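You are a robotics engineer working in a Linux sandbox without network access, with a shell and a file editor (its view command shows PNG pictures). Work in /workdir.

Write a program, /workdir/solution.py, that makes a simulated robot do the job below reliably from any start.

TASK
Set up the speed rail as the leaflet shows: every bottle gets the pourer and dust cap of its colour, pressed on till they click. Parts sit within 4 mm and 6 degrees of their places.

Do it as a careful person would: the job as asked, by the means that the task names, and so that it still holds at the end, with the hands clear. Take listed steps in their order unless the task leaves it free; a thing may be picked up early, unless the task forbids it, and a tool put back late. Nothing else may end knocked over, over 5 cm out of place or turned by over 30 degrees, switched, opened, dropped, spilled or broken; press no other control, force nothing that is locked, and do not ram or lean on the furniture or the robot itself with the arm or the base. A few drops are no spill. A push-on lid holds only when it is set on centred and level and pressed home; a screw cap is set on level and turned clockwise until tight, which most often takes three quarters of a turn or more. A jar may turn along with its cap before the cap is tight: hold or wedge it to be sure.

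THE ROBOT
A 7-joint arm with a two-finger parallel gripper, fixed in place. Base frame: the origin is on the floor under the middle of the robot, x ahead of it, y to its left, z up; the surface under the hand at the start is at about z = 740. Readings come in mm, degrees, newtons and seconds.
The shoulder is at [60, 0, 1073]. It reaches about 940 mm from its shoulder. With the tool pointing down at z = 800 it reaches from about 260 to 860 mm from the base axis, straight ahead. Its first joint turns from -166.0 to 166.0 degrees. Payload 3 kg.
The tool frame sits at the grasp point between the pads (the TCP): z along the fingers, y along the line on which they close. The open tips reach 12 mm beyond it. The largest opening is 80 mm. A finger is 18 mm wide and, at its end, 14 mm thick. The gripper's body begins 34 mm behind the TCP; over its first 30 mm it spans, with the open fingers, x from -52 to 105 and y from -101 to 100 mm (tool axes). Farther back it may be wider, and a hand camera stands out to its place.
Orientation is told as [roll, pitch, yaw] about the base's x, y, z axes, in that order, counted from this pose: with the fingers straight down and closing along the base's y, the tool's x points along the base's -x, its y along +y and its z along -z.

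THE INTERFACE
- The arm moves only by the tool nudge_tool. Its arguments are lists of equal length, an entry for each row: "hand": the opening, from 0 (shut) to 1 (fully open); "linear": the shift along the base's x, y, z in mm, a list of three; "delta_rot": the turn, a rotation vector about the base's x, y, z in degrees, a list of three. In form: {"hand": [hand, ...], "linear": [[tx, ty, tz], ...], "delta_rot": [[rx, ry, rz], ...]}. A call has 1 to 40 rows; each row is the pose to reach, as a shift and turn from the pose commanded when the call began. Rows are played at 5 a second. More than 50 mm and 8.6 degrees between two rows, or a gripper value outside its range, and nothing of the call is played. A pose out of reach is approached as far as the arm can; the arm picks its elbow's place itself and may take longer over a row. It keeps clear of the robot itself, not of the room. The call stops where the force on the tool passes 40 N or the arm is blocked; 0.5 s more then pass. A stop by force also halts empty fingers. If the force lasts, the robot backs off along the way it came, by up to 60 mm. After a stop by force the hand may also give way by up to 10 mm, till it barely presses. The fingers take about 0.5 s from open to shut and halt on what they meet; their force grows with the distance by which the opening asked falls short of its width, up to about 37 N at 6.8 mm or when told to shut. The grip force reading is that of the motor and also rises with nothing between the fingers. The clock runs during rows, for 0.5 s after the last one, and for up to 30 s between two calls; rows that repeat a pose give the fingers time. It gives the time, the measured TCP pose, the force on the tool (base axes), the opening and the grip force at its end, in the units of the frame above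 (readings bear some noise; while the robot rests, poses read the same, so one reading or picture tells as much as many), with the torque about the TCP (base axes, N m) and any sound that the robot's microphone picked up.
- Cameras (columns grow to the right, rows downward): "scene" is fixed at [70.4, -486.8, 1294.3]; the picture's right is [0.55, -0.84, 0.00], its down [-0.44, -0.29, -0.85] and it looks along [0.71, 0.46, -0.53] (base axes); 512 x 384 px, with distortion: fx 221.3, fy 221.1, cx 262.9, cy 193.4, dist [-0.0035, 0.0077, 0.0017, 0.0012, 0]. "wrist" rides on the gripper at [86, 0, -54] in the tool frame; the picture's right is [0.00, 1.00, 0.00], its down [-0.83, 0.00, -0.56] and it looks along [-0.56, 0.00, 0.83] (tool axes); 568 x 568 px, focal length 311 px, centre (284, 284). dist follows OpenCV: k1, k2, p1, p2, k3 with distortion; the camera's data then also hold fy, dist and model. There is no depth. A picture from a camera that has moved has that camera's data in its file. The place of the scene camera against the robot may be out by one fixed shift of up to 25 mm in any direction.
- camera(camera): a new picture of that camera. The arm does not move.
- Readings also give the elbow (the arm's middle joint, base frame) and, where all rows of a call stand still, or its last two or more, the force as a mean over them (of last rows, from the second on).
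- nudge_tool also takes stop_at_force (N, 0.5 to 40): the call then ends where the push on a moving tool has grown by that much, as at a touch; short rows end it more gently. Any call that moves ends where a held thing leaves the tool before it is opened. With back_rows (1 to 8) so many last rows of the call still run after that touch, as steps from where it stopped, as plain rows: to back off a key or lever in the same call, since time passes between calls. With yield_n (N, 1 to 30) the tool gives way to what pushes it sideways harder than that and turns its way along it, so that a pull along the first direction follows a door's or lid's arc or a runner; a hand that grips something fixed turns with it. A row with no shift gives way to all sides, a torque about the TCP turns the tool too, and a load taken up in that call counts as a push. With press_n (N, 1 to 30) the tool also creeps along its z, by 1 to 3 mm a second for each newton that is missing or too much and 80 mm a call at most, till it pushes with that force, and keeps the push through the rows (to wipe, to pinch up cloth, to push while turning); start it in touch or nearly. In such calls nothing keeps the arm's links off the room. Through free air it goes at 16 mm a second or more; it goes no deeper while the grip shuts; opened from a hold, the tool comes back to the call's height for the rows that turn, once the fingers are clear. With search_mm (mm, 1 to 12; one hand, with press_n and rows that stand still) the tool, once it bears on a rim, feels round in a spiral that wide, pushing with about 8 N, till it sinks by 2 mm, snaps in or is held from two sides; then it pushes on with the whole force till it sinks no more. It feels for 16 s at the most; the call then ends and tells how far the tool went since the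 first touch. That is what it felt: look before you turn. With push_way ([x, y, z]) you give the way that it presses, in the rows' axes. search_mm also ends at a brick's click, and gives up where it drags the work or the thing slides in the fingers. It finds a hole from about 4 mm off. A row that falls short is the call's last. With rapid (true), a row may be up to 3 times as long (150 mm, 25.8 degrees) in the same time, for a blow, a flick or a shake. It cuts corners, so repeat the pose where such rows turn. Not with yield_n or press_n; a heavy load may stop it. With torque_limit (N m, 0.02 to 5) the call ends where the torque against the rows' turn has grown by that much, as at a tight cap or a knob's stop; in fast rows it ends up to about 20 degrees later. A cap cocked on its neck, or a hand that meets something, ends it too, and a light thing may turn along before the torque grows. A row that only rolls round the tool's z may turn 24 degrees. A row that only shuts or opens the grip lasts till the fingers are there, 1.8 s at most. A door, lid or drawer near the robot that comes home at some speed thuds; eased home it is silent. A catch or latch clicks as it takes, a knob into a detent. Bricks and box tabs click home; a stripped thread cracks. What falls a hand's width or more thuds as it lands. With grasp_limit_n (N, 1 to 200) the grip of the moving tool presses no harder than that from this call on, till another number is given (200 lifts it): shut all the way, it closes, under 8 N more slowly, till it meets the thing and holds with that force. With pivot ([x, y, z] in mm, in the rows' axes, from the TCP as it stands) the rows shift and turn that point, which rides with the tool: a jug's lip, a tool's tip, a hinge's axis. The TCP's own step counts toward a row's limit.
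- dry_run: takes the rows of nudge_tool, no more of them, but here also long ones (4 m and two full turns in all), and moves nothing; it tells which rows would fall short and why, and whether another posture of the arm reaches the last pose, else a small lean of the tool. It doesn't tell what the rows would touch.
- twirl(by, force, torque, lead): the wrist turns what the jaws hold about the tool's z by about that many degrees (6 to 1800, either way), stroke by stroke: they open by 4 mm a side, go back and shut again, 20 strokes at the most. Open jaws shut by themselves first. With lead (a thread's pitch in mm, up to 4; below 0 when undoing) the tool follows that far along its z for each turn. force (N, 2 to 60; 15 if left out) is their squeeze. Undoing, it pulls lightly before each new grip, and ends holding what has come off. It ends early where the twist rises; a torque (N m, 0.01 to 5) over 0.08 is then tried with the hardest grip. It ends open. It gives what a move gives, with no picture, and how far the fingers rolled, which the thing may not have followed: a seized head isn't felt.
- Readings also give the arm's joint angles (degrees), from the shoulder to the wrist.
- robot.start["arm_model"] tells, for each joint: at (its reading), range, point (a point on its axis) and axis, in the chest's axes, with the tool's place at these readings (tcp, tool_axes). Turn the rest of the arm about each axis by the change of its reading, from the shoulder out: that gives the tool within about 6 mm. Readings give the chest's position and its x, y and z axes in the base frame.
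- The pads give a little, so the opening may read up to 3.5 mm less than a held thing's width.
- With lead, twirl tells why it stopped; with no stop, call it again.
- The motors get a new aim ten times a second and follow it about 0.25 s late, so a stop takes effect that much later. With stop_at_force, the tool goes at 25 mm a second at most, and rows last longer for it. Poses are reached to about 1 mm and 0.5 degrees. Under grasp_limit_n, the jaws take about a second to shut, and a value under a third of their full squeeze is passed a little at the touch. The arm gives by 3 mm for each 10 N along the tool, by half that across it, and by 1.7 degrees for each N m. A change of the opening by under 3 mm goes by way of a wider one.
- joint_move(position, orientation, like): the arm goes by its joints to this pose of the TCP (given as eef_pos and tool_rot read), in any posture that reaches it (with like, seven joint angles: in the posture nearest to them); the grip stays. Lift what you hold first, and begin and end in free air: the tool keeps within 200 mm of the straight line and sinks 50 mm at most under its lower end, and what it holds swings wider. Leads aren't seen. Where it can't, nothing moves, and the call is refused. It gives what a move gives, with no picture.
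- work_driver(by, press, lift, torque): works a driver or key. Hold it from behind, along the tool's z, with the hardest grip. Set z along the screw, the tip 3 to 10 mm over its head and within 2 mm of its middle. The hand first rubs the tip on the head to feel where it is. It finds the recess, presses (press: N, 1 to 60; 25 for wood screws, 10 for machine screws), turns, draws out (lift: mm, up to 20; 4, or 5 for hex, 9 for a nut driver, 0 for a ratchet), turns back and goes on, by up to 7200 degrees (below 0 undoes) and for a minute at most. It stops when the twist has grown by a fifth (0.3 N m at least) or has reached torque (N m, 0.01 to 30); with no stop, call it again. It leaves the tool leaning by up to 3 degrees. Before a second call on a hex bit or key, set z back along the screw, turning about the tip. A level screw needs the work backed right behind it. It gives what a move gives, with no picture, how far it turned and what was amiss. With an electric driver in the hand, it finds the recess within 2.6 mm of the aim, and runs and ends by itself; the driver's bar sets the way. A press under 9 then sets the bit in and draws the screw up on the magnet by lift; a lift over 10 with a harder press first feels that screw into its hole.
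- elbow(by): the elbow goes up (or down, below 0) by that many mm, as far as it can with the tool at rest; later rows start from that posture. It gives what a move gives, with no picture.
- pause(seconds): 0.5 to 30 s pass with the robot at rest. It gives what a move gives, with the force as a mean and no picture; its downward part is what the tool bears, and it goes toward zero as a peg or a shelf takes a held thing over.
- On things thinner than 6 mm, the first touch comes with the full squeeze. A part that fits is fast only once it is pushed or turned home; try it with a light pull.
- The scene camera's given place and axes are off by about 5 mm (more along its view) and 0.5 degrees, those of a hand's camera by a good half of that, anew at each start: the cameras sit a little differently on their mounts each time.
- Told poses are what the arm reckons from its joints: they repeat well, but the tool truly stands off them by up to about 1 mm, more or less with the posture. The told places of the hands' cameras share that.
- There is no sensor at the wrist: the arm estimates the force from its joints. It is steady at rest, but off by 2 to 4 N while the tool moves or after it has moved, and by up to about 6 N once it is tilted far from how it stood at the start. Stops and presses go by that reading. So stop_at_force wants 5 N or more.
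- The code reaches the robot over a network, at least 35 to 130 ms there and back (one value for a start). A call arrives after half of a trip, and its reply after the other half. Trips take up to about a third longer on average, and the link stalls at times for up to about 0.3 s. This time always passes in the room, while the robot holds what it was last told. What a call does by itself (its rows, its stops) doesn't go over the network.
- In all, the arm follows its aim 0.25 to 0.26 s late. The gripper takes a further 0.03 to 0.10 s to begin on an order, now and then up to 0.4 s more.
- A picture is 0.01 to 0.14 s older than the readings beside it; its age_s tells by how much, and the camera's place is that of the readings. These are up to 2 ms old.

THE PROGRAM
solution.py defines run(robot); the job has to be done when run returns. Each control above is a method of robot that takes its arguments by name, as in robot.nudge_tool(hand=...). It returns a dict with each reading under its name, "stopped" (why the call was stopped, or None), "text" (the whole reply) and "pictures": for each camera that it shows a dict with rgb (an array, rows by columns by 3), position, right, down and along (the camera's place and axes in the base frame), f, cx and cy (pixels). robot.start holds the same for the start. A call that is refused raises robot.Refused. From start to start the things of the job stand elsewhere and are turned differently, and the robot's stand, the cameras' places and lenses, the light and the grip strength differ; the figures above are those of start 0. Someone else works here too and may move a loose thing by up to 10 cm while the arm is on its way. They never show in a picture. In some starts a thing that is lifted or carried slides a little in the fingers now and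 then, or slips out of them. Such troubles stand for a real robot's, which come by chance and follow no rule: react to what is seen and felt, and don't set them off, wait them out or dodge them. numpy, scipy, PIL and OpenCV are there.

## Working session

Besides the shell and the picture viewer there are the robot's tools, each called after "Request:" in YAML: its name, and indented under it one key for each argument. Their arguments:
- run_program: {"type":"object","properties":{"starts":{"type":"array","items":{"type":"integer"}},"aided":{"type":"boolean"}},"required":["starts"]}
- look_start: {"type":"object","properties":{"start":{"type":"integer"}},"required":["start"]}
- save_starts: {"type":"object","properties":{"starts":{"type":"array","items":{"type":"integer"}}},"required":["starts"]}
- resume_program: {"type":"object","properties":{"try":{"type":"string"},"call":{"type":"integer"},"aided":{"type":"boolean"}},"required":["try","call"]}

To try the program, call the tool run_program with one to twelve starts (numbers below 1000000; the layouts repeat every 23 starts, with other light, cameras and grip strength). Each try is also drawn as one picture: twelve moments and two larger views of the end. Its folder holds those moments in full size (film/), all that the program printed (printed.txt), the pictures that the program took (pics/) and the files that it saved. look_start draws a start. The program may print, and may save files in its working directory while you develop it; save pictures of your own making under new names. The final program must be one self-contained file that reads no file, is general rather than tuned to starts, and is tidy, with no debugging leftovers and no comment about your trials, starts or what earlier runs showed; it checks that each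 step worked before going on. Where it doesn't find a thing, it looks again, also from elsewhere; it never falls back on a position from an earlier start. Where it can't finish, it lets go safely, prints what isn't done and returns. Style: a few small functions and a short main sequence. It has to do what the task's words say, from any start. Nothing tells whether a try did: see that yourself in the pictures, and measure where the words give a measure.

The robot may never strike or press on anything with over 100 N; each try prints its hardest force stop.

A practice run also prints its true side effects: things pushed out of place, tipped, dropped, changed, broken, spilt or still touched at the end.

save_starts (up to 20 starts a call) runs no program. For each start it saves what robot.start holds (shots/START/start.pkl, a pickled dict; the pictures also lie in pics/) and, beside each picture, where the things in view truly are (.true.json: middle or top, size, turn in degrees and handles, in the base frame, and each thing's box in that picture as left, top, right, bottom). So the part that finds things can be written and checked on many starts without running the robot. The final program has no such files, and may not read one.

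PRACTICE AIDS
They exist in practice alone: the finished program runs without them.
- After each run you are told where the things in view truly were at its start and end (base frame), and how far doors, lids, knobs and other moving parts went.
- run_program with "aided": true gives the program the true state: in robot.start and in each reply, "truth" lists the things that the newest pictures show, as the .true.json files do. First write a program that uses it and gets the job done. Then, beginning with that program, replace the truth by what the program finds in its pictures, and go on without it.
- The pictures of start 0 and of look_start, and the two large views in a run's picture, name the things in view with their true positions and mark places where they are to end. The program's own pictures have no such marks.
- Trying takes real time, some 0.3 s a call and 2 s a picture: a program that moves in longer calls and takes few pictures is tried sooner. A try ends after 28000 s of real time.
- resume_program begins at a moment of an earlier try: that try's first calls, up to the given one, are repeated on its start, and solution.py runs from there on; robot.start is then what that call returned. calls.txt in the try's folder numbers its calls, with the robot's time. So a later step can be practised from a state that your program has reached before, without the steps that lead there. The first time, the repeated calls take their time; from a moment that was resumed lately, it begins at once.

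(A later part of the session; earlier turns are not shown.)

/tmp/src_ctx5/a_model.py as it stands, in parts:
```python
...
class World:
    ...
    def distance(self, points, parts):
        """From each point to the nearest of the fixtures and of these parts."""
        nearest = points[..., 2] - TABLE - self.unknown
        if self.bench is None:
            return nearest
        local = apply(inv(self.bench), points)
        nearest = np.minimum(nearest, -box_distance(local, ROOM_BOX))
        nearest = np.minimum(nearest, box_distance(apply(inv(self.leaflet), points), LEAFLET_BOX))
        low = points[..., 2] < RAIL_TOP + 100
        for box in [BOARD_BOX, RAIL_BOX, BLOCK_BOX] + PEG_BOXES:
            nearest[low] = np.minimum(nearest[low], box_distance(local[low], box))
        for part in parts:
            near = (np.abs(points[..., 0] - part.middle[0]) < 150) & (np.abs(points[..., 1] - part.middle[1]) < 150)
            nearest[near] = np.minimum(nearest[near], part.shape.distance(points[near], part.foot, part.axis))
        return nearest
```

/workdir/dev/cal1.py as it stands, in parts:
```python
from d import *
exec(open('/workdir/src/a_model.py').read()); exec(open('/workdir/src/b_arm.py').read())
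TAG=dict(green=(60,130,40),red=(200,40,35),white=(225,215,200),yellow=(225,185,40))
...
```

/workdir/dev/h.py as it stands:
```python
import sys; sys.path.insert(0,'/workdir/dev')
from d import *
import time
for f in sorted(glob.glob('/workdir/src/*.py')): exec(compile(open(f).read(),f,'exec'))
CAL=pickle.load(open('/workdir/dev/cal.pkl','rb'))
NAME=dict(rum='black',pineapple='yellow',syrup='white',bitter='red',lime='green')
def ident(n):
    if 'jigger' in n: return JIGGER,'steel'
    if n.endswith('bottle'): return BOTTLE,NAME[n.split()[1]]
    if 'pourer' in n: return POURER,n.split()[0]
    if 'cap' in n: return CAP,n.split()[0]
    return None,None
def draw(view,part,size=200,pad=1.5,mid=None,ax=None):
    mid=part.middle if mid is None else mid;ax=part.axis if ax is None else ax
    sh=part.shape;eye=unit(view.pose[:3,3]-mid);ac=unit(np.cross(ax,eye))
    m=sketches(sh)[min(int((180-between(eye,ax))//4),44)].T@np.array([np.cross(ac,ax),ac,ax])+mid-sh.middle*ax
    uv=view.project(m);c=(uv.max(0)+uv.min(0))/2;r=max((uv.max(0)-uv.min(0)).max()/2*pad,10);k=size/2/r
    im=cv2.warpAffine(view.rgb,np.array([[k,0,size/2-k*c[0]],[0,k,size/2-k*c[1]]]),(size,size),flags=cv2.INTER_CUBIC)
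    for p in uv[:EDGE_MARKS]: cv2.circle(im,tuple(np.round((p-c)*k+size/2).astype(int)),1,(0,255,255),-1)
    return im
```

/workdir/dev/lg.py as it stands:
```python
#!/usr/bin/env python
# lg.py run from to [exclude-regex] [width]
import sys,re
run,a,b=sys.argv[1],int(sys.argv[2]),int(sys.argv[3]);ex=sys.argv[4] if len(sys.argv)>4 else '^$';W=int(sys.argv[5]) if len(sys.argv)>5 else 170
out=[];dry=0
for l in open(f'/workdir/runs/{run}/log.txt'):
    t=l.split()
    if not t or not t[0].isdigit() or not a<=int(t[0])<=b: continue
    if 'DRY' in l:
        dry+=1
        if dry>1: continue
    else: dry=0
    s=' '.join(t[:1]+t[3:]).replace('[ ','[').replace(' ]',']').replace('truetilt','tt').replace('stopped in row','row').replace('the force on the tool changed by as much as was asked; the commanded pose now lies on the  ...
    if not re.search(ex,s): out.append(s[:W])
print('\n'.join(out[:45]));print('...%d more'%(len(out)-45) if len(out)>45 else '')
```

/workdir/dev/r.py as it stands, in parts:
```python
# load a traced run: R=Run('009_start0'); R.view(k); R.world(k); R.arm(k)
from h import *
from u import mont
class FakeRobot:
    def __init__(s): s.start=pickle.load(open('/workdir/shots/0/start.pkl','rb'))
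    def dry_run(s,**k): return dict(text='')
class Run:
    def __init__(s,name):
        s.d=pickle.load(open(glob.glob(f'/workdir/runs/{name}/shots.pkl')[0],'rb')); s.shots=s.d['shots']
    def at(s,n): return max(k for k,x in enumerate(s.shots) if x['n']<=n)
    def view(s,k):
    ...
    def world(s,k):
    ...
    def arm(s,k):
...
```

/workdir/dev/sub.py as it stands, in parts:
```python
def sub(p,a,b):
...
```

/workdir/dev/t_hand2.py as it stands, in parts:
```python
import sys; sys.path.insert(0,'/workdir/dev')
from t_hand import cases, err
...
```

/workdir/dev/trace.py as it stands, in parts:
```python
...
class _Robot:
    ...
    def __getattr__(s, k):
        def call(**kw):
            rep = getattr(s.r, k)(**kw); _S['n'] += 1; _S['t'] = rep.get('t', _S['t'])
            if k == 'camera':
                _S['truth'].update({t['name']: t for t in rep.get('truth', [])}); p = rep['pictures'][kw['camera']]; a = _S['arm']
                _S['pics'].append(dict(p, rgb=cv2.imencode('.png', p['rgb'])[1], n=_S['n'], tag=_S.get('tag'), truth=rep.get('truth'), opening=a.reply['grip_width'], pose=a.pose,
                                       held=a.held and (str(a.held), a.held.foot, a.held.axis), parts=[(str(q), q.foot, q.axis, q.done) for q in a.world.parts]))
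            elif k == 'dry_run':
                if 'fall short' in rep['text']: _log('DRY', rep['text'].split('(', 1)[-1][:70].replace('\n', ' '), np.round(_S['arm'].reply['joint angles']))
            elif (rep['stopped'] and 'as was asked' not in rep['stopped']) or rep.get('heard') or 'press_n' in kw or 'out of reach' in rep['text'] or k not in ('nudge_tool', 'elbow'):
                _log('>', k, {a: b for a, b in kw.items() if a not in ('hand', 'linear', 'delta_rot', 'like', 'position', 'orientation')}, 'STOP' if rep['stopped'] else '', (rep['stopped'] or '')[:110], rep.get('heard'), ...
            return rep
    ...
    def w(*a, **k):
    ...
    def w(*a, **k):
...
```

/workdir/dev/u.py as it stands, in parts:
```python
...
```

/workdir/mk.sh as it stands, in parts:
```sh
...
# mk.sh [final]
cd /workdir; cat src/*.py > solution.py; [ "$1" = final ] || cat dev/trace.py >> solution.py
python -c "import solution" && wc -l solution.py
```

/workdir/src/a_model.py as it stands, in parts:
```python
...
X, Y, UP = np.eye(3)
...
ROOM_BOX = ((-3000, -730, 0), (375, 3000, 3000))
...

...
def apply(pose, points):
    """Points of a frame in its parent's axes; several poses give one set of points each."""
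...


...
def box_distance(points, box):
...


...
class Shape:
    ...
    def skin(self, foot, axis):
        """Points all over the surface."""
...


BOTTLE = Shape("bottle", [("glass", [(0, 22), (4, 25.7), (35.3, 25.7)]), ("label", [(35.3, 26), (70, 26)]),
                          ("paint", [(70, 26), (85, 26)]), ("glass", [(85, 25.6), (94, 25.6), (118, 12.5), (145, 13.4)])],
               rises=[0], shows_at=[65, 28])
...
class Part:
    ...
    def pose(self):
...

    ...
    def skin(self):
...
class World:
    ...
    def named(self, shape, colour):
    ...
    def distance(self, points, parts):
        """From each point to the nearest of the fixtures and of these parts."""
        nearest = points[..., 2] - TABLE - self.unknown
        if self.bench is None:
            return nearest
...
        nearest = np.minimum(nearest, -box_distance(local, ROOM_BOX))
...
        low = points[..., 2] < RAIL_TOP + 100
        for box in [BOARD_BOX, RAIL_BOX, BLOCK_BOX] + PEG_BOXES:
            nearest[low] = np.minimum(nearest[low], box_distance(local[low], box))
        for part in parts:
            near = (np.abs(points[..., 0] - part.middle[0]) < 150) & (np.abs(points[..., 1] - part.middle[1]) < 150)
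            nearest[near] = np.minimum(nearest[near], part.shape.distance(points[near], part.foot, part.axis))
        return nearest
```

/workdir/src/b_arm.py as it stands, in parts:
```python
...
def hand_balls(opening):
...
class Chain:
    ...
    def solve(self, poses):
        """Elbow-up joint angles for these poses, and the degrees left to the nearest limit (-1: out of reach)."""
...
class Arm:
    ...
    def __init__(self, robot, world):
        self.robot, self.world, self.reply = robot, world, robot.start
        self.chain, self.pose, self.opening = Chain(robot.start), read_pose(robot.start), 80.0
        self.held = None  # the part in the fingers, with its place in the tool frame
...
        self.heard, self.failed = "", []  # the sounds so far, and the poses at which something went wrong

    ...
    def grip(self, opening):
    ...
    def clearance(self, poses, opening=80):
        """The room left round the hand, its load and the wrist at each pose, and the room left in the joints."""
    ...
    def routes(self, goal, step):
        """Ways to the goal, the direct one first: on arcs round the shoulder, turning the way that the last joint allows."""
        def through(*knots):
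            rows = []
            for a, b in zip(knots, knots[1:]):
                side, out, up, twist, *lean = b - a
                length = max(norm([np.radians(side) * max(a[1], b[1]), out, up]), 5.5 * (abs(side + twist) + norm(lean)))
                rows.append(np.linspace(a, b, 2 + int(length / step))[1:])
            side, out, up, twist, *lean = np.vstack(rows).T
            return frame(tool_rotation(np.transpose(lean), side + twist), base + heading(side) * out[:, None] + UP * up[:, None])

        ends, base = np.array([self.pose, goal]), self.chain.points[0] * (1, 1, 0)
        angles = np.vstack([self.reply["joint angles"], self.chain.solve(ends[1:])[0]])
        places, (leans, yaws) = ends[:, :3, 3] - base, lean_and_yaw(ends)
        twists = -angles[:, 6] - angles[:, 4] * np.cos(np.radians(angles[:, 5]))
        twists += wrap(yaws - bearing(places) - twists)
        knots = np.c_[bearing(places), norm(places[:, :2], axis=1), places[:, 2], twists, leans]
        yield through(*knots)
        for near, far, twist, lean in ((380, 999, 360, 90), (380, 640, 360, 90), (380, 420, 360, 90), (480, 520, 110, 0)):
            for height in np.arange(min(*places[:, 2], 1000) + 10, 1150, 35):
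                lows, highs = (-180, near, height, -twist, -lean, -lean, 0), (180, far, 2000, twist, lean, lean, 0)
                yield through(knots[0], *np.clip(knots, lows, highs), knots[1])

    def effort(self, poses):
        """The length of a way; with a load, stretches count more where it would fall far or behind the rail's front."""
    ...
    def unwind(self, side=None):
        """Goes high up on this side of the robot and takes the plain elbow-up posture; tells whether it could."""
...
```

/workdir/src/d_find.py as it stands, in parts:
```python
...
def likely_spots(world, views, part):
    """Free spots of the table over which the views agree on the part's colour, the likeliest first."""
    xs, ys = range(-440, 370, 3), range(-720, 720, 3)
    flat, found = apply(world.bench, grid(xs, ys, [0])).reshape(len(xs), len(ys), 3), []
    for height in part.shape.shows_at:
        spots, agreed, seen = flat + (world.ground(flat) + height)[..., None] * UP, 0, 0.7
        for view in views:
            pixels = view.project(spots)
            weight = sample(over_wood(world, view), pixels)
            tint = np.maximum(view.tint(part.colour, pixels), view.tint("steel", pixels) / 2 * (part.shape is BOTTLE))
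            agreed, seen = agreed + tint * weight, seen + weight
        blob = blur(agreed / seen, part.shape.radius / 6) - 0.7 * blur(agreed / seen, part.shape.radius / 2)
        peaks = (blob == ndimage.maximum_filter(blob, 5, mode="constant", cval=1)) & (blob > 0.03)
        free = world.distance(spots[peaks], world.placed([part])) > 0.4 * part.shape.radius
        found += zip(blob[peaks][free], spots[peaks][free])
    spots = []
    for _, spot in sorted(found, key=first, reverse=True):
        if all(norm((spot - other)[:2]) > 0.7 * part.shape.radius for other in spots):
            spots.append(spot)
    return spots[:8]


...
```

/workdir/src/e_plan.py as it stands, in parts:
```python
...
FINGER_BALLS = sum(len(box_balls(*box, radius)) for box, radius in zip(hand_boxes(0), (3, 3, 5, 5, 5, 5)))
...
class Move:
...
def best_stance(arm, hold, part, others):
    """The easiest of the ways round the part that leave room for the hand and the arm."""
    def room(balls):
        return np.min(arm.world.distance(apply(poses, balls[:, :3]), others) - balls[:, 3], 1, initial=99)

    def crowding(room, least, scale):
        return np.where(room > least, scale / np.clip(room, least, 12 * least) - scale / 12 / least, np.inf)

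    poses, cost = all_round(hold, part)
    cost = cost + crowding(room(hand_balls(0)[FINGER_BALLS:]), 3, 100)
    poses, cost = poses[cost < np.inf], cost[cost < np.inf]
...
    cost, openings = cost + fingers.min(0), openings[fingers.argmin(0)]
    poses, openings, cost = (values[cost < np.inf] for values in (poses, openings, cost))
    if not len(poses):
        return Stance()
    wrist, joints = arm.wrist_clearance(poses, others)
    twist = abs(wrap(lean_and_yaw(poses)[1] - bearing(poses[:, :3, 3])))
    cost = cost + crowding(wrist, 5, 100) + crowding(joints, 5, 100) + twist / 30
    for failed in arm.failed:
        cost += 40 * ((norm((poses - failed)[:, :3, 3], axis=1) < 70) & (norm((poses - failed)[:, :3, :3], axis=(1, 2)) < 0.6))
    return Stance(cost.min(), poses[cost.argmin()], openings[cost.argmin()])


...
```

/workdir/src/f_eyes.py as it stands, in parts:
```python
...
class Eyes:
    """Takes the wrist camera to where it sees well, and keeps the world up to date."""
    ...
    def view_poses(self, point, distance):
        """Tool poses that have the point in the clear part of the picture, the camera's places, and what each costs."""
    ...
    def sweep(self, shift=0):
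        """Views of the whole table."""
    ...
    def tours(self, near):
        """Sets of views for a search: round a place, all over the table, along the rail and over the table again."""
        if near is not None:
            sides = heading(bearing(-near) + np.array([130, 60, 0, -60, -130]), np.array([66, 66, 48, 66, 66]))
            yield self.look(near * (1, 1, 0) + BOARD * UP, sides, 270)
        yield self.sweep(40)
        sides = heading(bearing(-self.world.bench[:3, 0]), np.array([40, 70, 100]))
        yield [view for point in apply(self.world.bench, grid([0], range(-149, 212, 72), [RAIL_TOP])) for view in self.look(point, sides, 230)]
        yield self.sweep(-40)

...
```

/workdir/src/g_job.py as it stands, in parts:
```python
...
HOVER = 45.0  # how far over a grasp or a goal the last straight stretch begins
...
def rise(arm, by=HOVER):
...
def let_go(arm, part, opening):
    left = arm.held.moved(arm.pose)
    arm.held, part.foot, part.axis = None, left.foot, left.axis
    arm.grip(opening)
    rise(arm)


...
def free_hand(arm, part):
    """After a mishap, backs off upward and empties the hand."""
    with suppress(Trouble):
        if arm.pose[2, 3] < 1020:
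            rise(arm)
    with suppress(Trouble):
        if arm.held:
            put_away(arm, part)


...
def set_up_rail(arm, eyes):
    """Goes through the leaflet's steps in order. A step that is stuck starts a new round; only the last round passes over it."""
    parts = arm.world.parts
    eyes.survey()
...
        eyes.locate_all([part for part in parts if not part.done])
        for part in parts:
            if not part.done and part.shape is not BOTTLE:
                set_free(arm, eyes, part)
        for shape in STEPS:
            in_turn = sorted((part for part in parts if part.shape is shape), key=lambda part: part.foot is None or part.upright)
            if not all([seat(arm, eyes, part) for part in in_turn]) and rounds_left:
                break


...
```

View /tmp/a.png

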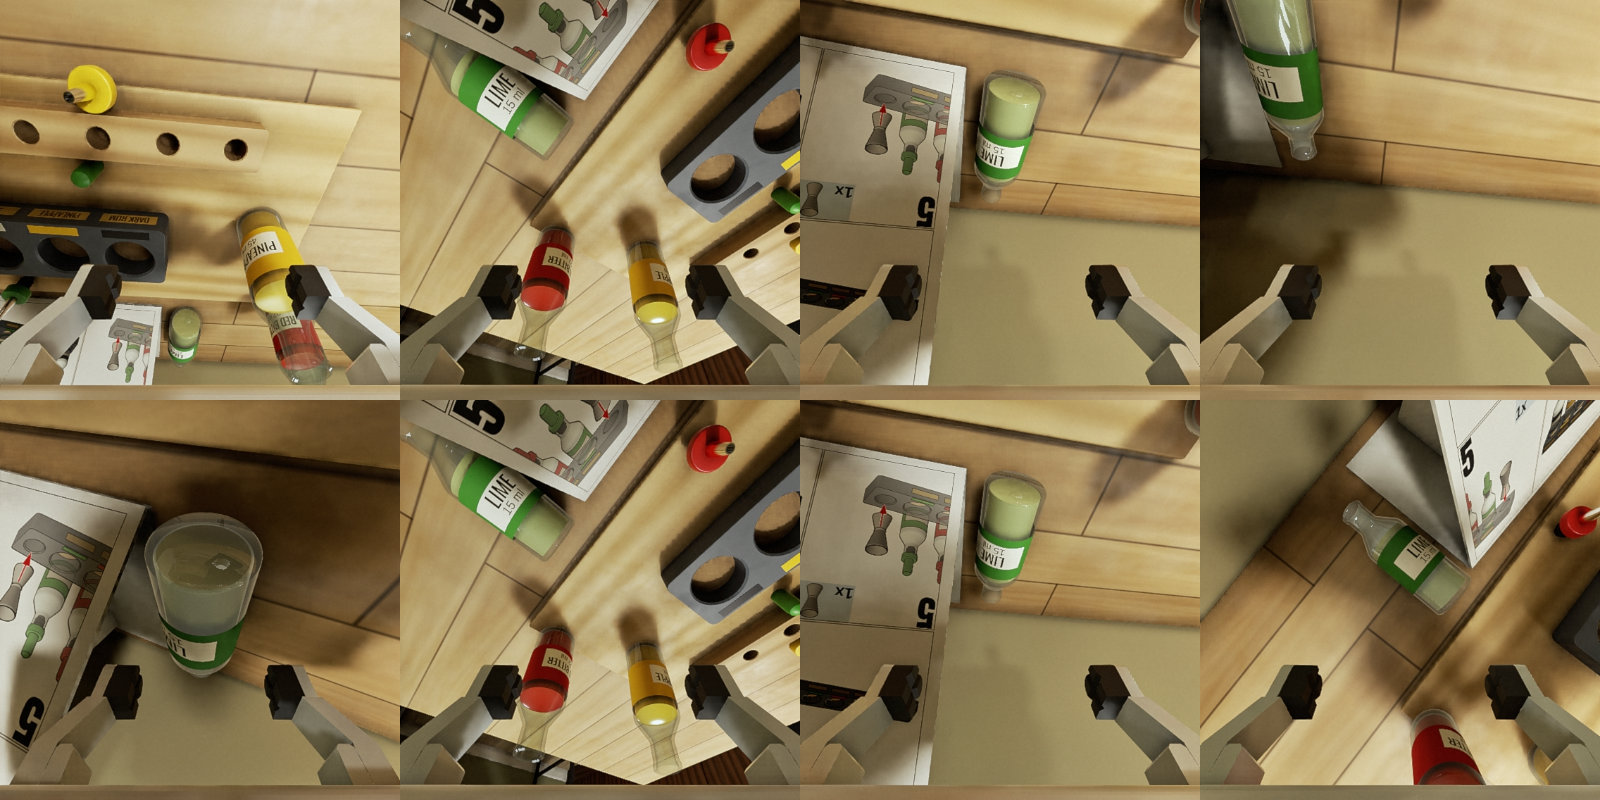

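```bash
cd /workdir && cat > /tmp/ed7.py <<'EOF'
import sys; sys.path.insert(0,'/workdir/dev')
from sub import *
sub('src/a_model.py','LEAFLET_BOX = ((0, -211, -5), (150, 211, 306))  # with its stand, in the frame of its foot edge, with z up the sheet',
'''# The leaflet and its stand, in the frame of its foot edge, with z up the sheet.
LEAFLET_BOX, STAND_BOX = ((0, -211, -5), (8, 211, 306)), ((0, -175, -5), (150, 175, 306))''')
sub('src/a_model.py','''        local = apply(inv(self.bench), points)
        nearest = np.minimum(nearest, -box_distance(local, ROOM_BOX))
        nearest = np.minimum(nearest, box_distance(apply(inv(self.leaflet), points), LEAFLET_BOX))
''','''        local, at_leaflet = apply(inv(self.bench), points), apply(inv(self.leaflet), points)
        nearest = np.minimum(nearest, -box_distance(local, ROOM_BOX))
        for box in (LEAFLET_BOX, STAND_BOX):
            nearest = np.minimum(nearest, box_distance(at_leaflet, box))
''')
sub('src/b_arm.py','''        self.heard, self.failed =''','''        self.leeway = 0.0  # by how much the fingers may come closer to things than they usually do
        self.heard, self.failed =''')
sub('src/e_plan.py','''    openings = round(hold.widest) + np.array([16, 8])
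    fingers = np.array([crowding(room(hand_balls(opening)[:FINGER_BALLS]), 1.2, 25) for opening in openings]) + [[0], [6]]
''','''    openings = round(hold.widest) + np.array([16, 8, 5])
    fingers = np.array([room(hand_balls(opening)[:FINGER_BALLS]) for opening in openings])
    fingers = crowding(fingers + arm.leeway, 1.2, 25) + [[0], [6], [20]] + 20 * np.maximum(1.2 - fingers, 0)
''')
sub('src/g_job.py','''    for rounds_left in (3, 2, 1, 0):
''','''    for rounds_left, arm.leeway in ((3, 0), (2, 1.5), (1, 3), (0, 3)):
''')
EOF
python /tmp/ed7.py && ./mk.sh; cd dev; python t11.py 22 | cut -c1-170
```

```text
1637 solution.py
22
   green bottle [153. 244.] L-1 -> [-250. -362.] L-166 h40 sl110 off3.0 cost 64+142+13 lean 28 op 5 21s
   green bottle [-250. -362.] L-166 -> [-320.  100.] h60 sl70 off0.0 cost 40+10+38 lean 20 op 16 5s
   moves 20 35s LEFT []
```

Request:
run_program:
  starts: [50,53,59,61,63,67]
  aided: true

```text
start 50: the program ran to its end; ended at 1207 s after 832 calls; force stops 0; side effects: none; picture: runs/021_start50/film.png
truly, at the start (base frame, mm): small rum bottle middle [660.0, -629.0, 812.0], turned 2.0 degrees; small pineapple bottle middle [749.0, -183.0, 822.0], turned -107.0 degrees; small syrup bottle middle [549.0, -565.0, 822.0], turned -99.0 degrees; small bitter bottle middle [688.0, 136.0, 822.0], turned 19.0 degrees; small lime bottle middle [814.0, 78.0, 812.0], turned 136.0 degrees; short jigger middle [458.0, -412.0, 781.0], turned -119.0 degrees; black pourer middle [735.0, 35.0, 780.0], turned -33.0 degrees; black dust cap middle [471.0, -222.0, 758.0], turned -103.0 degrees; yellow pourer middle [566.0, 58.0, 780.0], turned -18.0 degrees; yellow dust cap middle [796.0, -464.0, 758.0], turned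 21.0 degrees; white pourer middle [483.0, 89.0, 770.0], turned 42.0 degrees; white dust cap middle [680.0, -491.0, 768.0], turned 24.0 degrees; red pourer middle [458.0, -311.0, 770.0], turned -155.0 degrees; red dust cap middle [515.0, -263.0, 768.0], turned -133.0 degrees; green pourer middle [438.0, -46.0, 770.0], turned -57.0 degrees; green dust cap middle [570.0, -117.0, 768.0], turned -53.0 degrees
truly, at the end (base frame, mm): small rum bottle middle [663.0, -44.0, 830.0], turned -87.0 degrees; small pineapple bottle middle [664.0, -116.0, 830.0], turned -90.0 degrees; small syrup bottle middle [664.0, -188.0, 830.0], turned -90.0 degrees; small bitter bottle middle [665.0, -260.0, 830.0], turned -90.0 degrees; small lime bottle middle [664.0, -333.0, 830.0], turned -89.0 degrees; short jigger middle [664.0, -400.0, 799.0], turned -131.0 degrees; black pourer middle [663.0, -44.0, 912.0], turned -41.0 degrees; black dust cap middle [663.0, -44.0, 932.0], turned -136.0 degrees; yellow pourer middle [664.0, -116.0, 912.0], turned -68.0 degrees; yellow dust cap middle [664.0, -116.0, 932.0], turned 84.0 degrees; white pourer middle [664.0, -188.0, 912.0], turned -8.0 degrees; white dust cap middle [664.0, -188.0, 932.0], turned -48.0 degrees; red pourer middle [665.0, -260.0, 912.0], turned -158.0 degrees; red dust cap middle [665.0, -260.0, 932.0], turned -143.0 degrees; green pourer middle [664.0, -333.0, 912.0], turned -94.0 degrees; green dust cap middle [664.0, -333.0, 932.0], turned -81.0 degrees
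The speed rail is set up.

start 53: the program ran to its end; ended at 1241 s after 854 calls; force stops 0; side effects: none; picture: runs/021_start53/film.png
truly, at the start (base frame, mm): small rum bottle middle [440.0, -450.0, 812.0], turned -122.0 degrees; small pineapple bottle middle [513.0, 191.0, 822.0], turned -76.0 degrees; small syrup bottle middle [523.0, -186.0, 822.0], turned -100.0 degrees; small bitter bottle middle [809.0, 91.0, 812.0], turned -150.0 degrees; small lime bottle middle [649.0, 254.0, 812.0], turned -69.0 degrees; short jigger middle [675.0, -597.0, 760.0], turned 0.0 degrees; black pourer middle [549.0, -355.0, 780.0], turned -24.0 degrees; black dust cap middle [614.0, -443.0, 768.0], turned 174.0 degrees; yellow pourer middle [581.0, 39.0, 780.0], turned 45.0 degrees; yellow dust cap middle [605.0, -531.0, 768.0], turned -52.0 degrees; white pourer middle [686.0, 81.0, 780.0], turned -161.0 degrees; white dust cap middle [744.0, -23.0, 768.0], turned -123.0 degrees; red pourer middle [773.0, 22.0, 780.0], turned 95.0 degrees; red dust cap middle [449.0, -226.0, 758.0], turned -80.0 degrees; green pourer middle [451.0, -85.0, 770.0], turned 21.0 degrees; green dust cap middle [730.0, -197.0, 768.0], turned -56.0 degrees
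truly, at the end (base frame, mm): small rum bottle middle [664.0, 6.0, 830.0], turned -90.0 degrees; small pineapple bottle middle [664.0, -66.0, 830.0], turned -89.0 degrees; small syrup bottle middle [664.0, -138.0, 830.0], turned -88.0 degrees; small bitter bottle middle [664.0, -210.0, 830.0], turned -91.0 degrees; small lime bottle middle [665.0, -283.0, 830.0], turned -92.0 degrees; short jigger middle [664.0, -349.0, 799.0], turned 142.0 degrees; black pourer middle [664.0, 6.0, 912.0], turned -23.0 degrees; black dust cap middle [664.0, 6.0, 932.0], turned -155.0 degrees; yellow pourer middle [664.0, -66.0, 912.0], turned -12.0 degrees; yellow dust cap middle [664.0, -66.0, 932.0], turned -20.0 degrees; white pourer middle [664.0, -138.0, 912.0], turned -44.0 degrees; white dust cap middle [664.0, -138.0, 932.0], turned 171.0 degrees; red pourer middle [664.0, -210.0, 912.0], turned 97.0 degrees; red dust cap middle [664.0, -210.0, 932.0], turned -98.0 degrees; green pourer middle [666.0, -283.0, 912.0], turned -13.0 degrees; green dust cap middle [666.0, -283.0, 932.0], turned -105.0 degrees
The speed rail is set up.

start 59: the program ran to its end; ended at 842 s after 493 calls; force stops 0; side effects: none; picture: runs/021_start59/film.png
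truly, at the start (base frame, mm): small rum bottle middle [874.0, -391.0, 765.0], turned -85.0 degrees; small pineapple bottle middle [397.0, 267.0, 765.0], turned 90.0 degrees; small syrup bottle middle [660.0, -300.0, 822.0], turned -69.0 degrees; small bitter bottle middle [765.0, 464.0, 765.0], turned 176.0 degrees; small lime bottle middle [738.0, 288.0, 822.0], turned -99.0 degrees; short jigger middle [732.0, -323.0, 791.0], turned -94.0 degrees; black pourer middle [558.0, 322.0, 780.0], turned -171.0 degrees; black dust cap middle [505.0, -328.0, 768.0], turned 83.0 degrees; yellow pourer middle [740.0, 10.0, 780.0], turned 10.0 degrees; yellow dust cap middle [686.0, -429.0, 758.0], turned -22.0 degrees; white pourer middle [773.0, -186.0, 780.0], turned 86.0 degrees; white dust cap middle [459.0, -347.0, 758.0], turned -89.0 degrees; red pourer middle [579.0, 113.0, 780.0], turned 111.0 degrees; red dust cap middle [825.0, -331.0, 749.0], turned -81.0 degrees; green pourer middle [674.0, 408.0, 770.0], turned 74.0 degrees; green dust cap middle [729.0, -96.0, 768.0], turned 137.0 degrees
truly, at the end (base frame, mm): small rum bottle middle [664.0, 155.0, 830.0], turned -89.0 degrees; small pineapple bottle middle [341.0, 21.0, 812.0], turned 42.0 degrees; small syrup bottle middle [339.0, 441.0, 812.0], turned 4.0 degrees; small bitter bottle middle [765.0, 464.0, 765.0], turned 176.0 degrees; small lime bottle middle [738.0, 288.0, 822.0], turned -99.0 degrees; short jigger middle [340.0, -420.0, 781.0], turned -91.0 degrees; black pourer middle [558.0, 322.0, 780.0], turned -171.0 degrees; yellow dust cap middle [686.0, -429.0, 758.0], turned -22.0 degrees; white pourer middle [773.0, -186.0, 780.0], turned 86.0 degrees; red pourer middle [579.0,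 113.0, 780.0], turned 111.0 degrees; red dust cap middle [416.0, -80.0, 749.0], turned -157.0 degrees; green pourer middle [674.0, 408.0, 770.0], turned 74.0 degrees; green dust cap middle [414.0, 120.0, 758.0], turned 170.0 degrees; bottle board middle [638.0, -20.0, 757.0], turned -90.0 degrees; speed rail middle [660.0, -20.0, 766.0], turned -90.0 degrees
on.py", line 803, in likely_spots
    blob = blur(agreed / seen, part.shape.radius / 6) - 0.7 * blur(agreed / seen, part.shape.radius / 2)
           ~~~~^^^^^^^^^^^^^^^^^^^^^^^^^^^^^^^^^^^^^^
  File "solution.py", line 528, in blur
    return cv2.GaussianBlur(image.astype(np.float32), (0, 0), sigma)
                            ^^^^^^^^^^^^
AttributeError: 'float' object has no attribute 'astype'

start 61: the program ran to its end; ended at 1164 s after 838 calls; force stops 0; side effects: none; picture: runs/021_start61/film.png
truly, at the start (base frame, mm): small rum bottle middle [735.0, -394.0, 822.0], turned 20.0 degrees; small pineapple bottle middle [455.0, 227.0, 812.0], turned -26.0 degrees; small syrup bottle middle [560.0, -235.0, 822.0], turned 74.0 degrees; small bitter bottle middle [830.0, 272.0, 812.0], turned 107.0 degrees; small lime bottle middle [524.0, 329.0, 822.0], turned 168.0 degrees; short jigger middle [572.0, -163.0, 791.0], turned -87.0 degrees; black pourer middle [454.0, 83.0, 770.0], turned 57.0 degrees; black dust cap middle [467.0, 38.0, 758.0], turned -133.0 degrees; yellow pourer middle [617.0, 266.0, 780.0], turned 167.0 degrees; yellow dust cap middle [495.0, -376.0, 768.0], turned 15.0 degrees; white pourer middle [431.0, -271.0, 770.0], turned 12.0 degrees; white dust cap middle [450.0, -129.0, 758.0], turned -93.0 degrees; red pourer middle [483.0, -84.0, 770.0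], turned 102.0 degrees; red dust cap middle [558.0, 44.0, 768.0], turned -18.0 degrees; green pourer middle [547.0, -24.0, 780.0], turned -16.0 degrees; green dust cap middle [550.0, -331.0, 768.0], turned -62.0 degrees
truly, at the end (base frame, mm): small rum bottle middle [665.0, 155.0, 830.0], turned -90.0 degrees; small pineapple bottle middle [664.0, 83.0, 830.0], turned -91.0 degrees; small syrup bottle middle [663.0, 12.0, 830.0], turned -86.0 degrees; small bitter bottle middle [664.0, -61.0, 830.0], turned -88.0 degrees; small lime bottle middle [664.0, -132.0, 830.0], turned -89.0 degrees; short jigger middle [664.0, -199.0, 799.0], turned -128.0 degrees; black pourer middle [665.0, 155.0, 912.0], turned 101.0 degrees; black dust cap middle [665.0, 155.0, 932.0], turned -121.0 degrees; yellow pourer middle [664.0, 83.0, 912.0], turned -106.0 degrees; yellow dust cap middle [664.0, 83.0, 932.0], turned 35.0 degrees; white pourer middle [663.0, 12.0, 912.0], turned 128.0 degrees; white dust cap middle [663.0, 12.0, 932.0], turned -74.0 degrees; red pourer middle [664.0, -61.0, 912.0], turned 56.0 degrees; red dust cap middle [664.0, -61.0, 932.0], turned 13.0 degrees; green pourer middle [664.0, -132.0, 912.0], turned -25.0 degrees; green dust cap middle [664.0, -132.0, 932.0], turned -63.0 degrees
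Trying again: the white pourer slipped from the fingers.
The speed rail is set up.

start 63: the program ran to its end; ended at 1445 s after 940 calls; force stops 0; side effects: none; picture: runs/021_start63/film.png
truly, at the start (base frame, mm): small rum bottle middle [723.0, -391.0, 822.0], turned 131.0 degrees; small pineapple bottle middle [580.0, 356.0, 822.0], turned -103.0 degrees; small syrup bottle middle [873.0, -351.0, 812.0], turned 42.0 degrees; small bitter bottle middle [706.0, 445.0, 766.0], turned 0.0 degrees; small lime bottle middle [859.0, 314.0, 812.0], turned 31.0 degrees; short jigger middle [493.0, -324.0, 760.0], turned -84.0 degrees; black pourer middle [517.0, 208.0, 770.0], turned 44.0 degrees; black dust cap middle [645.0, 143.0, 768.0], turned -10.0 degrees; yellow pourer middle [796.0, 168.0, 780.0], turned 165.0 degrees; yellow dust cap middle [511.0, -246.0, 758.0], turned 2.0 degrees; white pourer middle [509.0, -138.0, 770.0], turned 17.0 degrees; white dust cap middle [709.0, -322.0, 768.0], turned 7.0 degrees; red pourer middle [520.0, 38.0, 770.0], turned 172.0 degrees; red dust cap middle [791.0, -426.0, 758.0], turned 112.0 degrees; green pourer middle [849.0, 219.0, 770.0], turned 91.0 degrees; green dust cap middle [821.0, -129.0, 768.0], turned 47.0 degrees
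truly, at the end (base frame, mm): small rum bottle middle [714.0, 155.0, 830.0], turned -88.0 degrees; small pineapple bottle middle [714.0, 83.0, 830.0], turned -90.0 degrees; small syrup bottle middle [714.0, 12.0, 830.0], turned -89.0 degrees; small bitter bottle middle [713.0, -61.0, 830.0], turned -90.0 degrees; small lime bottle middle [715.0, -132.0, 830.0], turned -89.0 degrees; short jigger middle [714.0, -199.0, 799.0], turned 165.0 degrees; black pourer middle [714.0, 155.0, 912.0], turned 50.0 degrees; black dust cap middle [714.0, 155.0, 932.0], turned -15.0 degrees; yellow pourer middle [714.0, 83.0, 912.0], turned -160.0 degrees; yellow dust cap middle [714.0, 83.0, 932.0], turned 28.0 degrees; white pourer middle [714.0, 12.0, 912.0], turned 78.0 degrees; white dust cap middle [714.0, 12.0, 932.0], turned 15.0 degrees; red pourer middle [713.0, -61.0, 912.0], turned 112.0 degrees; red dust cap middle [713.0, -61.0, 932.0], turned 171.0 degrees; green pourer middle [715.0, -132.0, 912.0], turned 71.0 degrees; green dust cap middle [715.0, -132.0, 932.0], turned 36.0 degrees
The speed rail is set up.

start 67: the program ran to its end; ended at 1323 s after 926 calls; force stops 0; side effects: none; picture: runs/021_start67/film.png
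truly, at the start (base frame, mm): small rum bottle middle [815.0, -310.0, 812.0], turned -148.0 degrees; small pineapple bottle middle [462.0, 143.0, 812.0], turned -152.0 degrees; small syrup bottle middle [396.0, -69.0, 766.0], turned -92.0 degrees; small bitter bottle middle [768.0, 327.0, 822.0], turned 136.0 degrees; small lime bottle middle [704.0, 459.0, 765.0], turned -6.0 degrees; short jigger middle [767.0, -157.0, 791.0], turned 13.0 degrees; black pourer middle [751.0, 104.0, 780.0], turned 64.0 degrees; black dust cap middle [594.0, -373.0, 768.0], turned -159.0 degrees; yellow pourer middle [566.0, 283.0, 780.0], turned 99.0 degrees; yellow dust cap middle [727.0, -227.0, 768.0], turned 114.0 degrees; white pourer middle [752.0, 31.0, 780.0], turned 82.0 degrees; white dust cap middle [481.0, -161.0, 758.0], turned -160.0 degrees; red pourer middle [465.0, 8.0, 770.0], turned -81.0 degrees; red dust cap middle [637.0, -354.0, 768.0], turned -155.0 degrees; green pourer middle [551.0, -150.0, 780.0], turned 50.0 degrees; green dust cap middle [592.0, 83.0, 768.0], turned 137.0 degrees
truly, at the end (base frame, mm): small rum bottle middle [664.0, 154.0, 830.0], turned -90.0 degrees; small pineapple bottle middle [664.0, 82.0, 830.0], turned -91.0 degrees; small syrup bottle middle [665.0, 12.0, 830.0], turned -89.0 degrees; small bitter bottle middle [665.0, -60.0, 830.0], turned -90.0 degrees; small lime bottle middle [664.0, -132.0, 830.0], turned -91.0 degrees; short jigger middle [665.0, -199.0, 799.0], turned -53.0 degrees; black pourer middle [664.0, 154.0, 912.0], turned 59.0 degrees; black dust cap middle [664.0, 154.0, 932.0], turned -121.0 degrees; yellow pourer middle [664.0, 82.0, 912.0], turned 83.0 degrees; yellow dust cap middle [664.0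, 82.0, 932.0], turned 102.0 degrees; white pourer middle [665.0, 12.0, 912.0], turned 45.0 degrees; white dust cap middle [665.0, 12.0, 932.0], turned -158.0 degrees; red pourer middle [665.0, -60.0, 912.0], turned -124.0 degrees; red dust cap middle [665.0, -60.0, 932.0], turned -129.0 degrees; green pourer middle [664.0, -132.0, 912.0], turned -3.0 degrees; green dust cap middle [664.0, -132.0, 932.0], turned 167.0 degrees
Trying again: the yellow pourer slipped from the fingers.
The speed rail is set up.
```

```bash
cd /workdir; dev/lg.py 021_start59 380 500 "slid_in|lower|label" 200
```

```text
380 > elbow {'by': 300} None F [0.4, -1.9, 1.8] w 79.4 at [437.5, 97.8, 925.3]
387 measure = black bottle True 0.68 [-327.5 250.5 766.1] tilt 90.4 ERR [-0.5 -1.8 -0.3] tt 90 yaw -175.0
387 carry_out black bottle -> [-290. -300. 740.] tilt 0.0 h74 sl60 off0.0 cost 40+29+28 lean 30 op 68
391 confirm = True 0.50 [-0.6 0.4 0.]
393 take = w 51.2 of 52.0 F 31.1 q [8 14 16 159 97 25 -166]
412 measure = black bottle True 0.73 [-290.8 -301.6 740.] tilt 0.0 ERR [-0.5 0.3 0.5] tt 0 yaw 29.0
412 carry_out black bottle -> SEAT h130 sl-0 off0.0 cost 0+2+0 lean 0 op 43
416 confirm = True 0.69 [0.2 0.5 0.]
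418 take = w 25.3 of 26.4 F 31.3 q [-27 5 -18 148 4 28 -7]
436 check_seat = black bottle True 0.67 [3.9 175. 758.] tilt 0.0 ERR [-1.2 0.2 0.5] tt 0 yaw 87.0
441 take = w 25.6 of 26.4 F 31.1 q [14 26 0 111 0 43 68]
456 check_seat = black bottle True 0.63 [3.7 174.6 758.] tilt 0.0 ERR [-1.5 -0.2 0.5] tt 0 yaw -96.0
461 take = w 25.3 of 26.4 F 30.8 q [-2 27 17 111 -11 44 8]
476 check_seat = black bottle True 0.64 [3.8 174.9 758.] tilt 0.0 ERR [-1.3 0.1 0.5] tt 0 yaw -89.0
476 carry_out yellow bottle -> [-320. 40. 740.] tilt 0.0 h86 sl-60 off0.0 cost 40+33+37 lean 31 op 68
480 confirm = True 0.56 [-0. -0.1 0.]
482 take = w 50.9 of 52.0 F 31.0 q [10 23 28 147 -118 31 -32]
492 DRY row 10: joint 4 at its end (1 is at the shoulder); short by 6.0 mm and [-31. 4. 8. 156. 45. 73. -163.]
492 measure = yellow bottle False 0.00 [-319.5 40.8 742.] tilt 0.2 ERR [-0.8 0.6 -41.5] tt 1 yaw 42.0
492 search ['yellow bottle']
493 DRY row 11: joint 4 at its end (1 is at the shoulder); short by 3.0 mm and [-31. 4. 8. 156. 45. 73. -163.]
493 EXC find_parts AttributeError("'float' object has no attribute 'astype'")
493 Traceback (most recent call last):
493 END ['yellow bottle', 'white bottle', 'red bottle', 'green bottle', 'black pourer', 'yellow pourer', 'white pourer', 'red pourer', 'green pourer', 'black dust cap', 'yellow dust cap', 'white dust 
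```

```bash
cd /workdir/dev && grep -n "nudge_tool', 'elbow\|k != 'nudge_tool'\|k not in" trace.py | cut -c1-60; grep -c elbow ../runs/021_start*/calls.txt | tr '\n' ' '; grep -c "> elbow" ../runs/021_start*/log.txt | tr '\n' ' '; ./lg.py 021_start59 482 492 "^$" 200; sed -n '483,493p' ../runs/021_start59/calls.txt | tr '\n' ';'; cat > x.py <<'EOF'
from r import *
R=Run('021_start59');k=len(R.shots)-1;print(R.shots[k]['n']);arm=R.arm(k);w=arm.world
p=w.named(BOTTLE,'yellow');p.foot=apply(w.bench,(-319.5,40.8,742));p.axis=UP
arm.reply=dict(arm.reply,grip_width=68,**{'joint angles':[-31,4,8,156,45,73,-163]});arm.opening=68
print(arm.pose, arm.clearance(arm.pose[None],68),arm.chain.solve(arm.pose[None]))
e=Eyes(arm);poses,eyes,cost=e.view_poses(p.foot+72*UP,237);room,j=arm.clearance(poses);cost+=1000*((room<22)|(j<12))
goal=poses[cost.argmin()];ends=np.array([arm.pose,goal]);at_ends=np.clip(arm.clearance(ends,68)[0],-8,16)-2
for poses in list(arm.routes(goal,36))[::3]:
    wanted=np.minimum((at_ends+norm(poses[:,None,:2,3]-ends[:,:2,3],axis=2)/6).min(1),25);c,j=arm.clearance(poses,68)
    print((c-wanted).round()[:14].astype(int),j.min().round(),poses[(c-wanted).argmin(),:3,3].round())
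EOF
python x.py
```

```text
26:            elif (rep['stopped'] and 'as was asked' not i
../runs/021_start50/calls.txt:24 ../runs/021_start53/calls.txt:19 ../runs/021_start59/calls.txt:6 ../runs/021_start61/calls.txt:9 ../runs/021_start63/calls.txt:17 ../runs/021_start67/calls.txt:13 ../runs/021_start50/log.txt:24 ../runs/021_start53/log.txt:19 ../runs/021_start59/log.txt:6 ../runs/021_start61/log.txt:9 ../runs/021_start63/log.txt:17 ../runs/021_start67/log.txt:13 482 take = w 50.9 of 52.0 F 31.0 q [10 23 28 147 -118 31 -32]
484 slid_in_hand = prior 91.1 ERR [-2.9 -1.3 0.1] tt 91 yaw 90.0
488 slid_in_hand = prior 0.0 ERR [-1. -0.1 1.5] tt 1 yaw 42.0
489 lower = 2.0 F [-1.2, -0.7, -0.5]
492 DRY row 10: joint 4 at its end (1 is at the shoulder); short by 6.0 mm and [-31. 4. 8. 156. 45. 73. -163.]
492 measure = yellow bottle False 0.00 [-319.5 40.8 742.] tilt 0.2 ERR [-0.8 0.6 -41.5] tt 1 yaw 42.0
492 search ['yellow bottle']

483 809.1 s nudge_tool;484 809.2 s camera;485 809.6 s dry_run;486 815.4 s nudge_tool;487 821.2 s nudge_tool;488 821.3 s camera;489 825.1 s nudge_tool;490 826.3 s nudge_tool;491 828.1 s nudge_tool;492 831.7 s dry_run;493 841.5 s dry_run;488
[[  0.13  -0.97  -0.22 339.66]
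 [ -0.48  -0.26   0.84  17.4 ]
 [ -0.87   0.    -0.5  872.5 ]
 [  0.     0.     0.     1.  ]] (array([19.1]), array([18.38])) (array([[ -22.65,    4.39,    0.02,  155.62,   45.77,   73.15, -163.54]]), array([18.38]))
[ 5  2 -1 -4 -7 -9 -8 -5 -1  3  8 12 17 23] -4.0 [354.  19. 902.]
[-21  -3  20  49  50  51  53  55  57  59  61  64  67  71] 8.0 [365.  19. 892.]
[ -9  16  50  82 116 140 140 141 142 142 143 145 146 148] 13.0 [356.  18. 903.]
[-30 -12  16  14  13  10   8  10  14  20  25  29  35  39] 7.0 [373.  19. 876.]
[-15   2  27  52  84  83  83  84  84  85  86  87  88  90] 8.0 [360.  19. 896.]
[ -7  17  50  84 113 137 165 166 168 170 172 174 176 178] 13.0 [354.  18. 904.]
[-22 -21   0  23  24  25  27  29  31  34  37  41  45  50] 7.0 [365.  19. 884.]
[-11   5  32  58  86 119 118 118 118 118 117 117 117 117] 10.0 [356.  18. 898.]
[ -5  18  51  85 111 136 164 194 196 198 201 203 206 208] 13.0 [352.  18. 904.]
[-15 -25 -14   3  21  39  62  84  94  92  98 106 114 120] 13.0 [380.  20. 888.]
[-15  -8  13  34  61  87 110 136 158 164 165 167 170 172] 13.0 [360.  19. 891.]
```

```bash
cd /workdir && cat > /tmp/ed8.py <<'EOF'
import sys; sys.path.insert(0,'/workdir/dev')
from sub import *
sub('src/b_arm.py','''                yield through(knots[0], *np.clip(knots, lows, highs), knots[1])
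''','''                yield through(knots[0], *np.clip(knots, lows, highs), knots[1])
                yield through(knots[0], lifted[0], *np.clip(lifted, lows, highs), lifted[1], knots[1])
''')
sub('src/b_arm.py','''        yield through(*knots)
''','''        lifted = knots + (0, 0, 60, 0, 0, 0, 0)
        yield through(*knots)
''')
sub('src/g_job.py','''    arm.grip(opening)
    rise(arm)
''','''    arm.grip(opening)
    rise(arm, max(HOVER, left.skin[:, 2].max() + 28 - arm.pose[2, 3]))
''')
sub('src/d_find.py','* UP, 0, 0.7\n','* UP, np.zeros(flat.shape[:2]), 0.7\n')
sub('src/f_eyes.py','''        yield self.sweep(40)
''','''        with suppress(Trouble):
            self.arm.unwind()
        yield self.sweep(40)
''')
sub('dev/trace.py',"or 'out of reach' in rep['text'] or k not in ('nudge_tool', 'elbow'):","or 'out of reach' in rep['text'] and k != 'elbow' or k not in ('nudge_tool', 'elbow'):")
EOF
python /tmp/ed8.py && ./mk.sh; for s in 50 53 61 63 67; do echo == $s; dev/lg.py 021_start$s 0 2000 "elbow|DRY|carry_out.*SEAT|measure = .* True|check_seat = .* True|confirm = True|take =|label_b|lower =|slid_in_hand = prior [^S]*$|snap F|joint_move|find_bench" 190; done
```

```text
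1641 solution.py
== 50
233 carry_out yellow dust cap -> [-320. -120. 740.] tilt 0.0 h24 sl40 off3.0 cost 4+38+18 lean 40 op 34
761 slid_in_hand = prior 0.0 ERR [-0.2 0.2 2.5] tt 0 yaw -143.0 SLID [-1.3 -0.2 3.] swing -1.9 | fit 1.9 ERR [0.3 -0.4 -0.6] tt 0 yaw -143.0
832 END []

== 53
229 carry_out white dust cap -> [-260. 440. 740.] tilt 0.0 h24 sl-0 off0.0 cost 0+4+3 lean 0 op 34
253 carry_out green dust cap -> [-305. -160. 740.] tilt 0.0 h24 sl-0 off0.0 cost 0+1+2 lean 0 op 34
277 carry_out steel jigger -> [-239.3 204. 758.8] tilt 89.0 h54 sl120 off5.5 cost 11+39+16 lean 32 op 56
285 slid_in_hand = prior 89.0 ERR [-0.5 1.1 3.6] tt 81 yaw -2.0 SLID [-2.3 -0. 6.8] swing 7.8 | fit 81.2 ERR [-0.3 0. 2.2] tt 81 yaw -2.0
854 END []

== 61
215 carry_out red dust cap -> [-305. 340. 740.] tilt 0.0 h24 sl30 off5.5 cost 8+26+11 lean 30 op 34
562 > nudge_tool {} STOP row 13: the held thing left the tool; the commanded pose is now the measured one None F [-0.6, 2.1, 0.8] w 0.0 at [457.2, -137.6, 887.0]
562 EXC carry Trouble('the white pourer slipped from the fingers')
564 > pause {'seconds': 3} None F [-1.4, -0.6, -1.6] w 0.0 at [456.7, -138.6, 931.4]
564 search ['white pourer']
838 END []

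== 63
228 carry_out yellow pourer -> [-320. 300. 740.] tilt 0.0 h28 sl-0 off0.0 cost 0+2+2 lean 1 op 46
252 carry_out green pourer -> [-305. 140. 740.] tilt 0.0 h28 sl-10 off0.0 cost 0+22+7 lean 10 op 46
276 carry_out green dust cap -> [-305. -180. 740.] tilt 0.0 h24 sl-0 off0.0 cost 0+2+3 lean 1 op 34
300 carry_out red bottle -> [-300.2 -390.3 766.] tilt 90.0 h60 sl-90 off0.0 cost 40+10+4 lean 2 op 68
326 carry_out red bottle -> [-320. -20. 740.] tilt 0.0 h60 sl70 off0.0 cost 40+12+36 lean 20 op 68
940 END []

== 67
213 carry_out black pourer -> [-275. 300. 740.] tilt 0.0 h28 sl-0 off0.0 cost 0+3+3 lean 0 op 46
237 carry_out white pourer -> [-260. -240. 740.] tilt 0.0 h28 sl-0 off0.0 cost 0+0+2 lean 0 op 46
261 carry_out yellow dust cap -> [-320. -360. 740.] tilt 0.0 h24 sl-0 off0.0 cost 0+8+1 lean 0 op 34
285 carry_out white bottle -> [-320. 460. 740.] tilt 0.0 h60 sl70 off0.0 cost 40+20+35 lean 21 op 68
355 carry_out green bottle -> [-392.4 463.4 766.] tilt 90.0 h60 sl-90 off0.0 cost 40+9+4 lean 2 op 68
367 slid_in_hand = prior 90.0 ERR [2.7 -0.2 10.] tt 94 yaw -95.0 SLID [0.3 -0.3 7.1] swing -0.3 | fit 89.7 ERR [2.4 -0.5 3.3] tt 94 yaw -95.0
385 carry_out green bottle -> [-320. -80. 740.] tilt 0.0 h60 sl70 off0.0 cost 40+12+36 lean 21 op 68
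646 > nudge_tool {} STOP row 9: the held thing left the tool; the commanded pose is now the measured one None F [-1.9, 0.7, 1.8] w 0.0 at [439.1, 210.9, 836.3]
646 EXC carry Trouble('the yellow pourer slipped from the fingers')
648 > pause {'seconds': 3} None F [-1.3, 0.4, -0.5] w 0.0 at [440.0, 211.3, 880.8]
648 search ['yellow pourer']
880 slid_in_hand = prior 0.0 ERR [1.6 -0.5 -0.5] tt 0 yaw 167.0 SLID [0.2 -0.4 1.5] swing -0.2 | fit 0.2 ERR [1.9 -0.8 -2.] tt 0 yaw 167.0
926 END []
```

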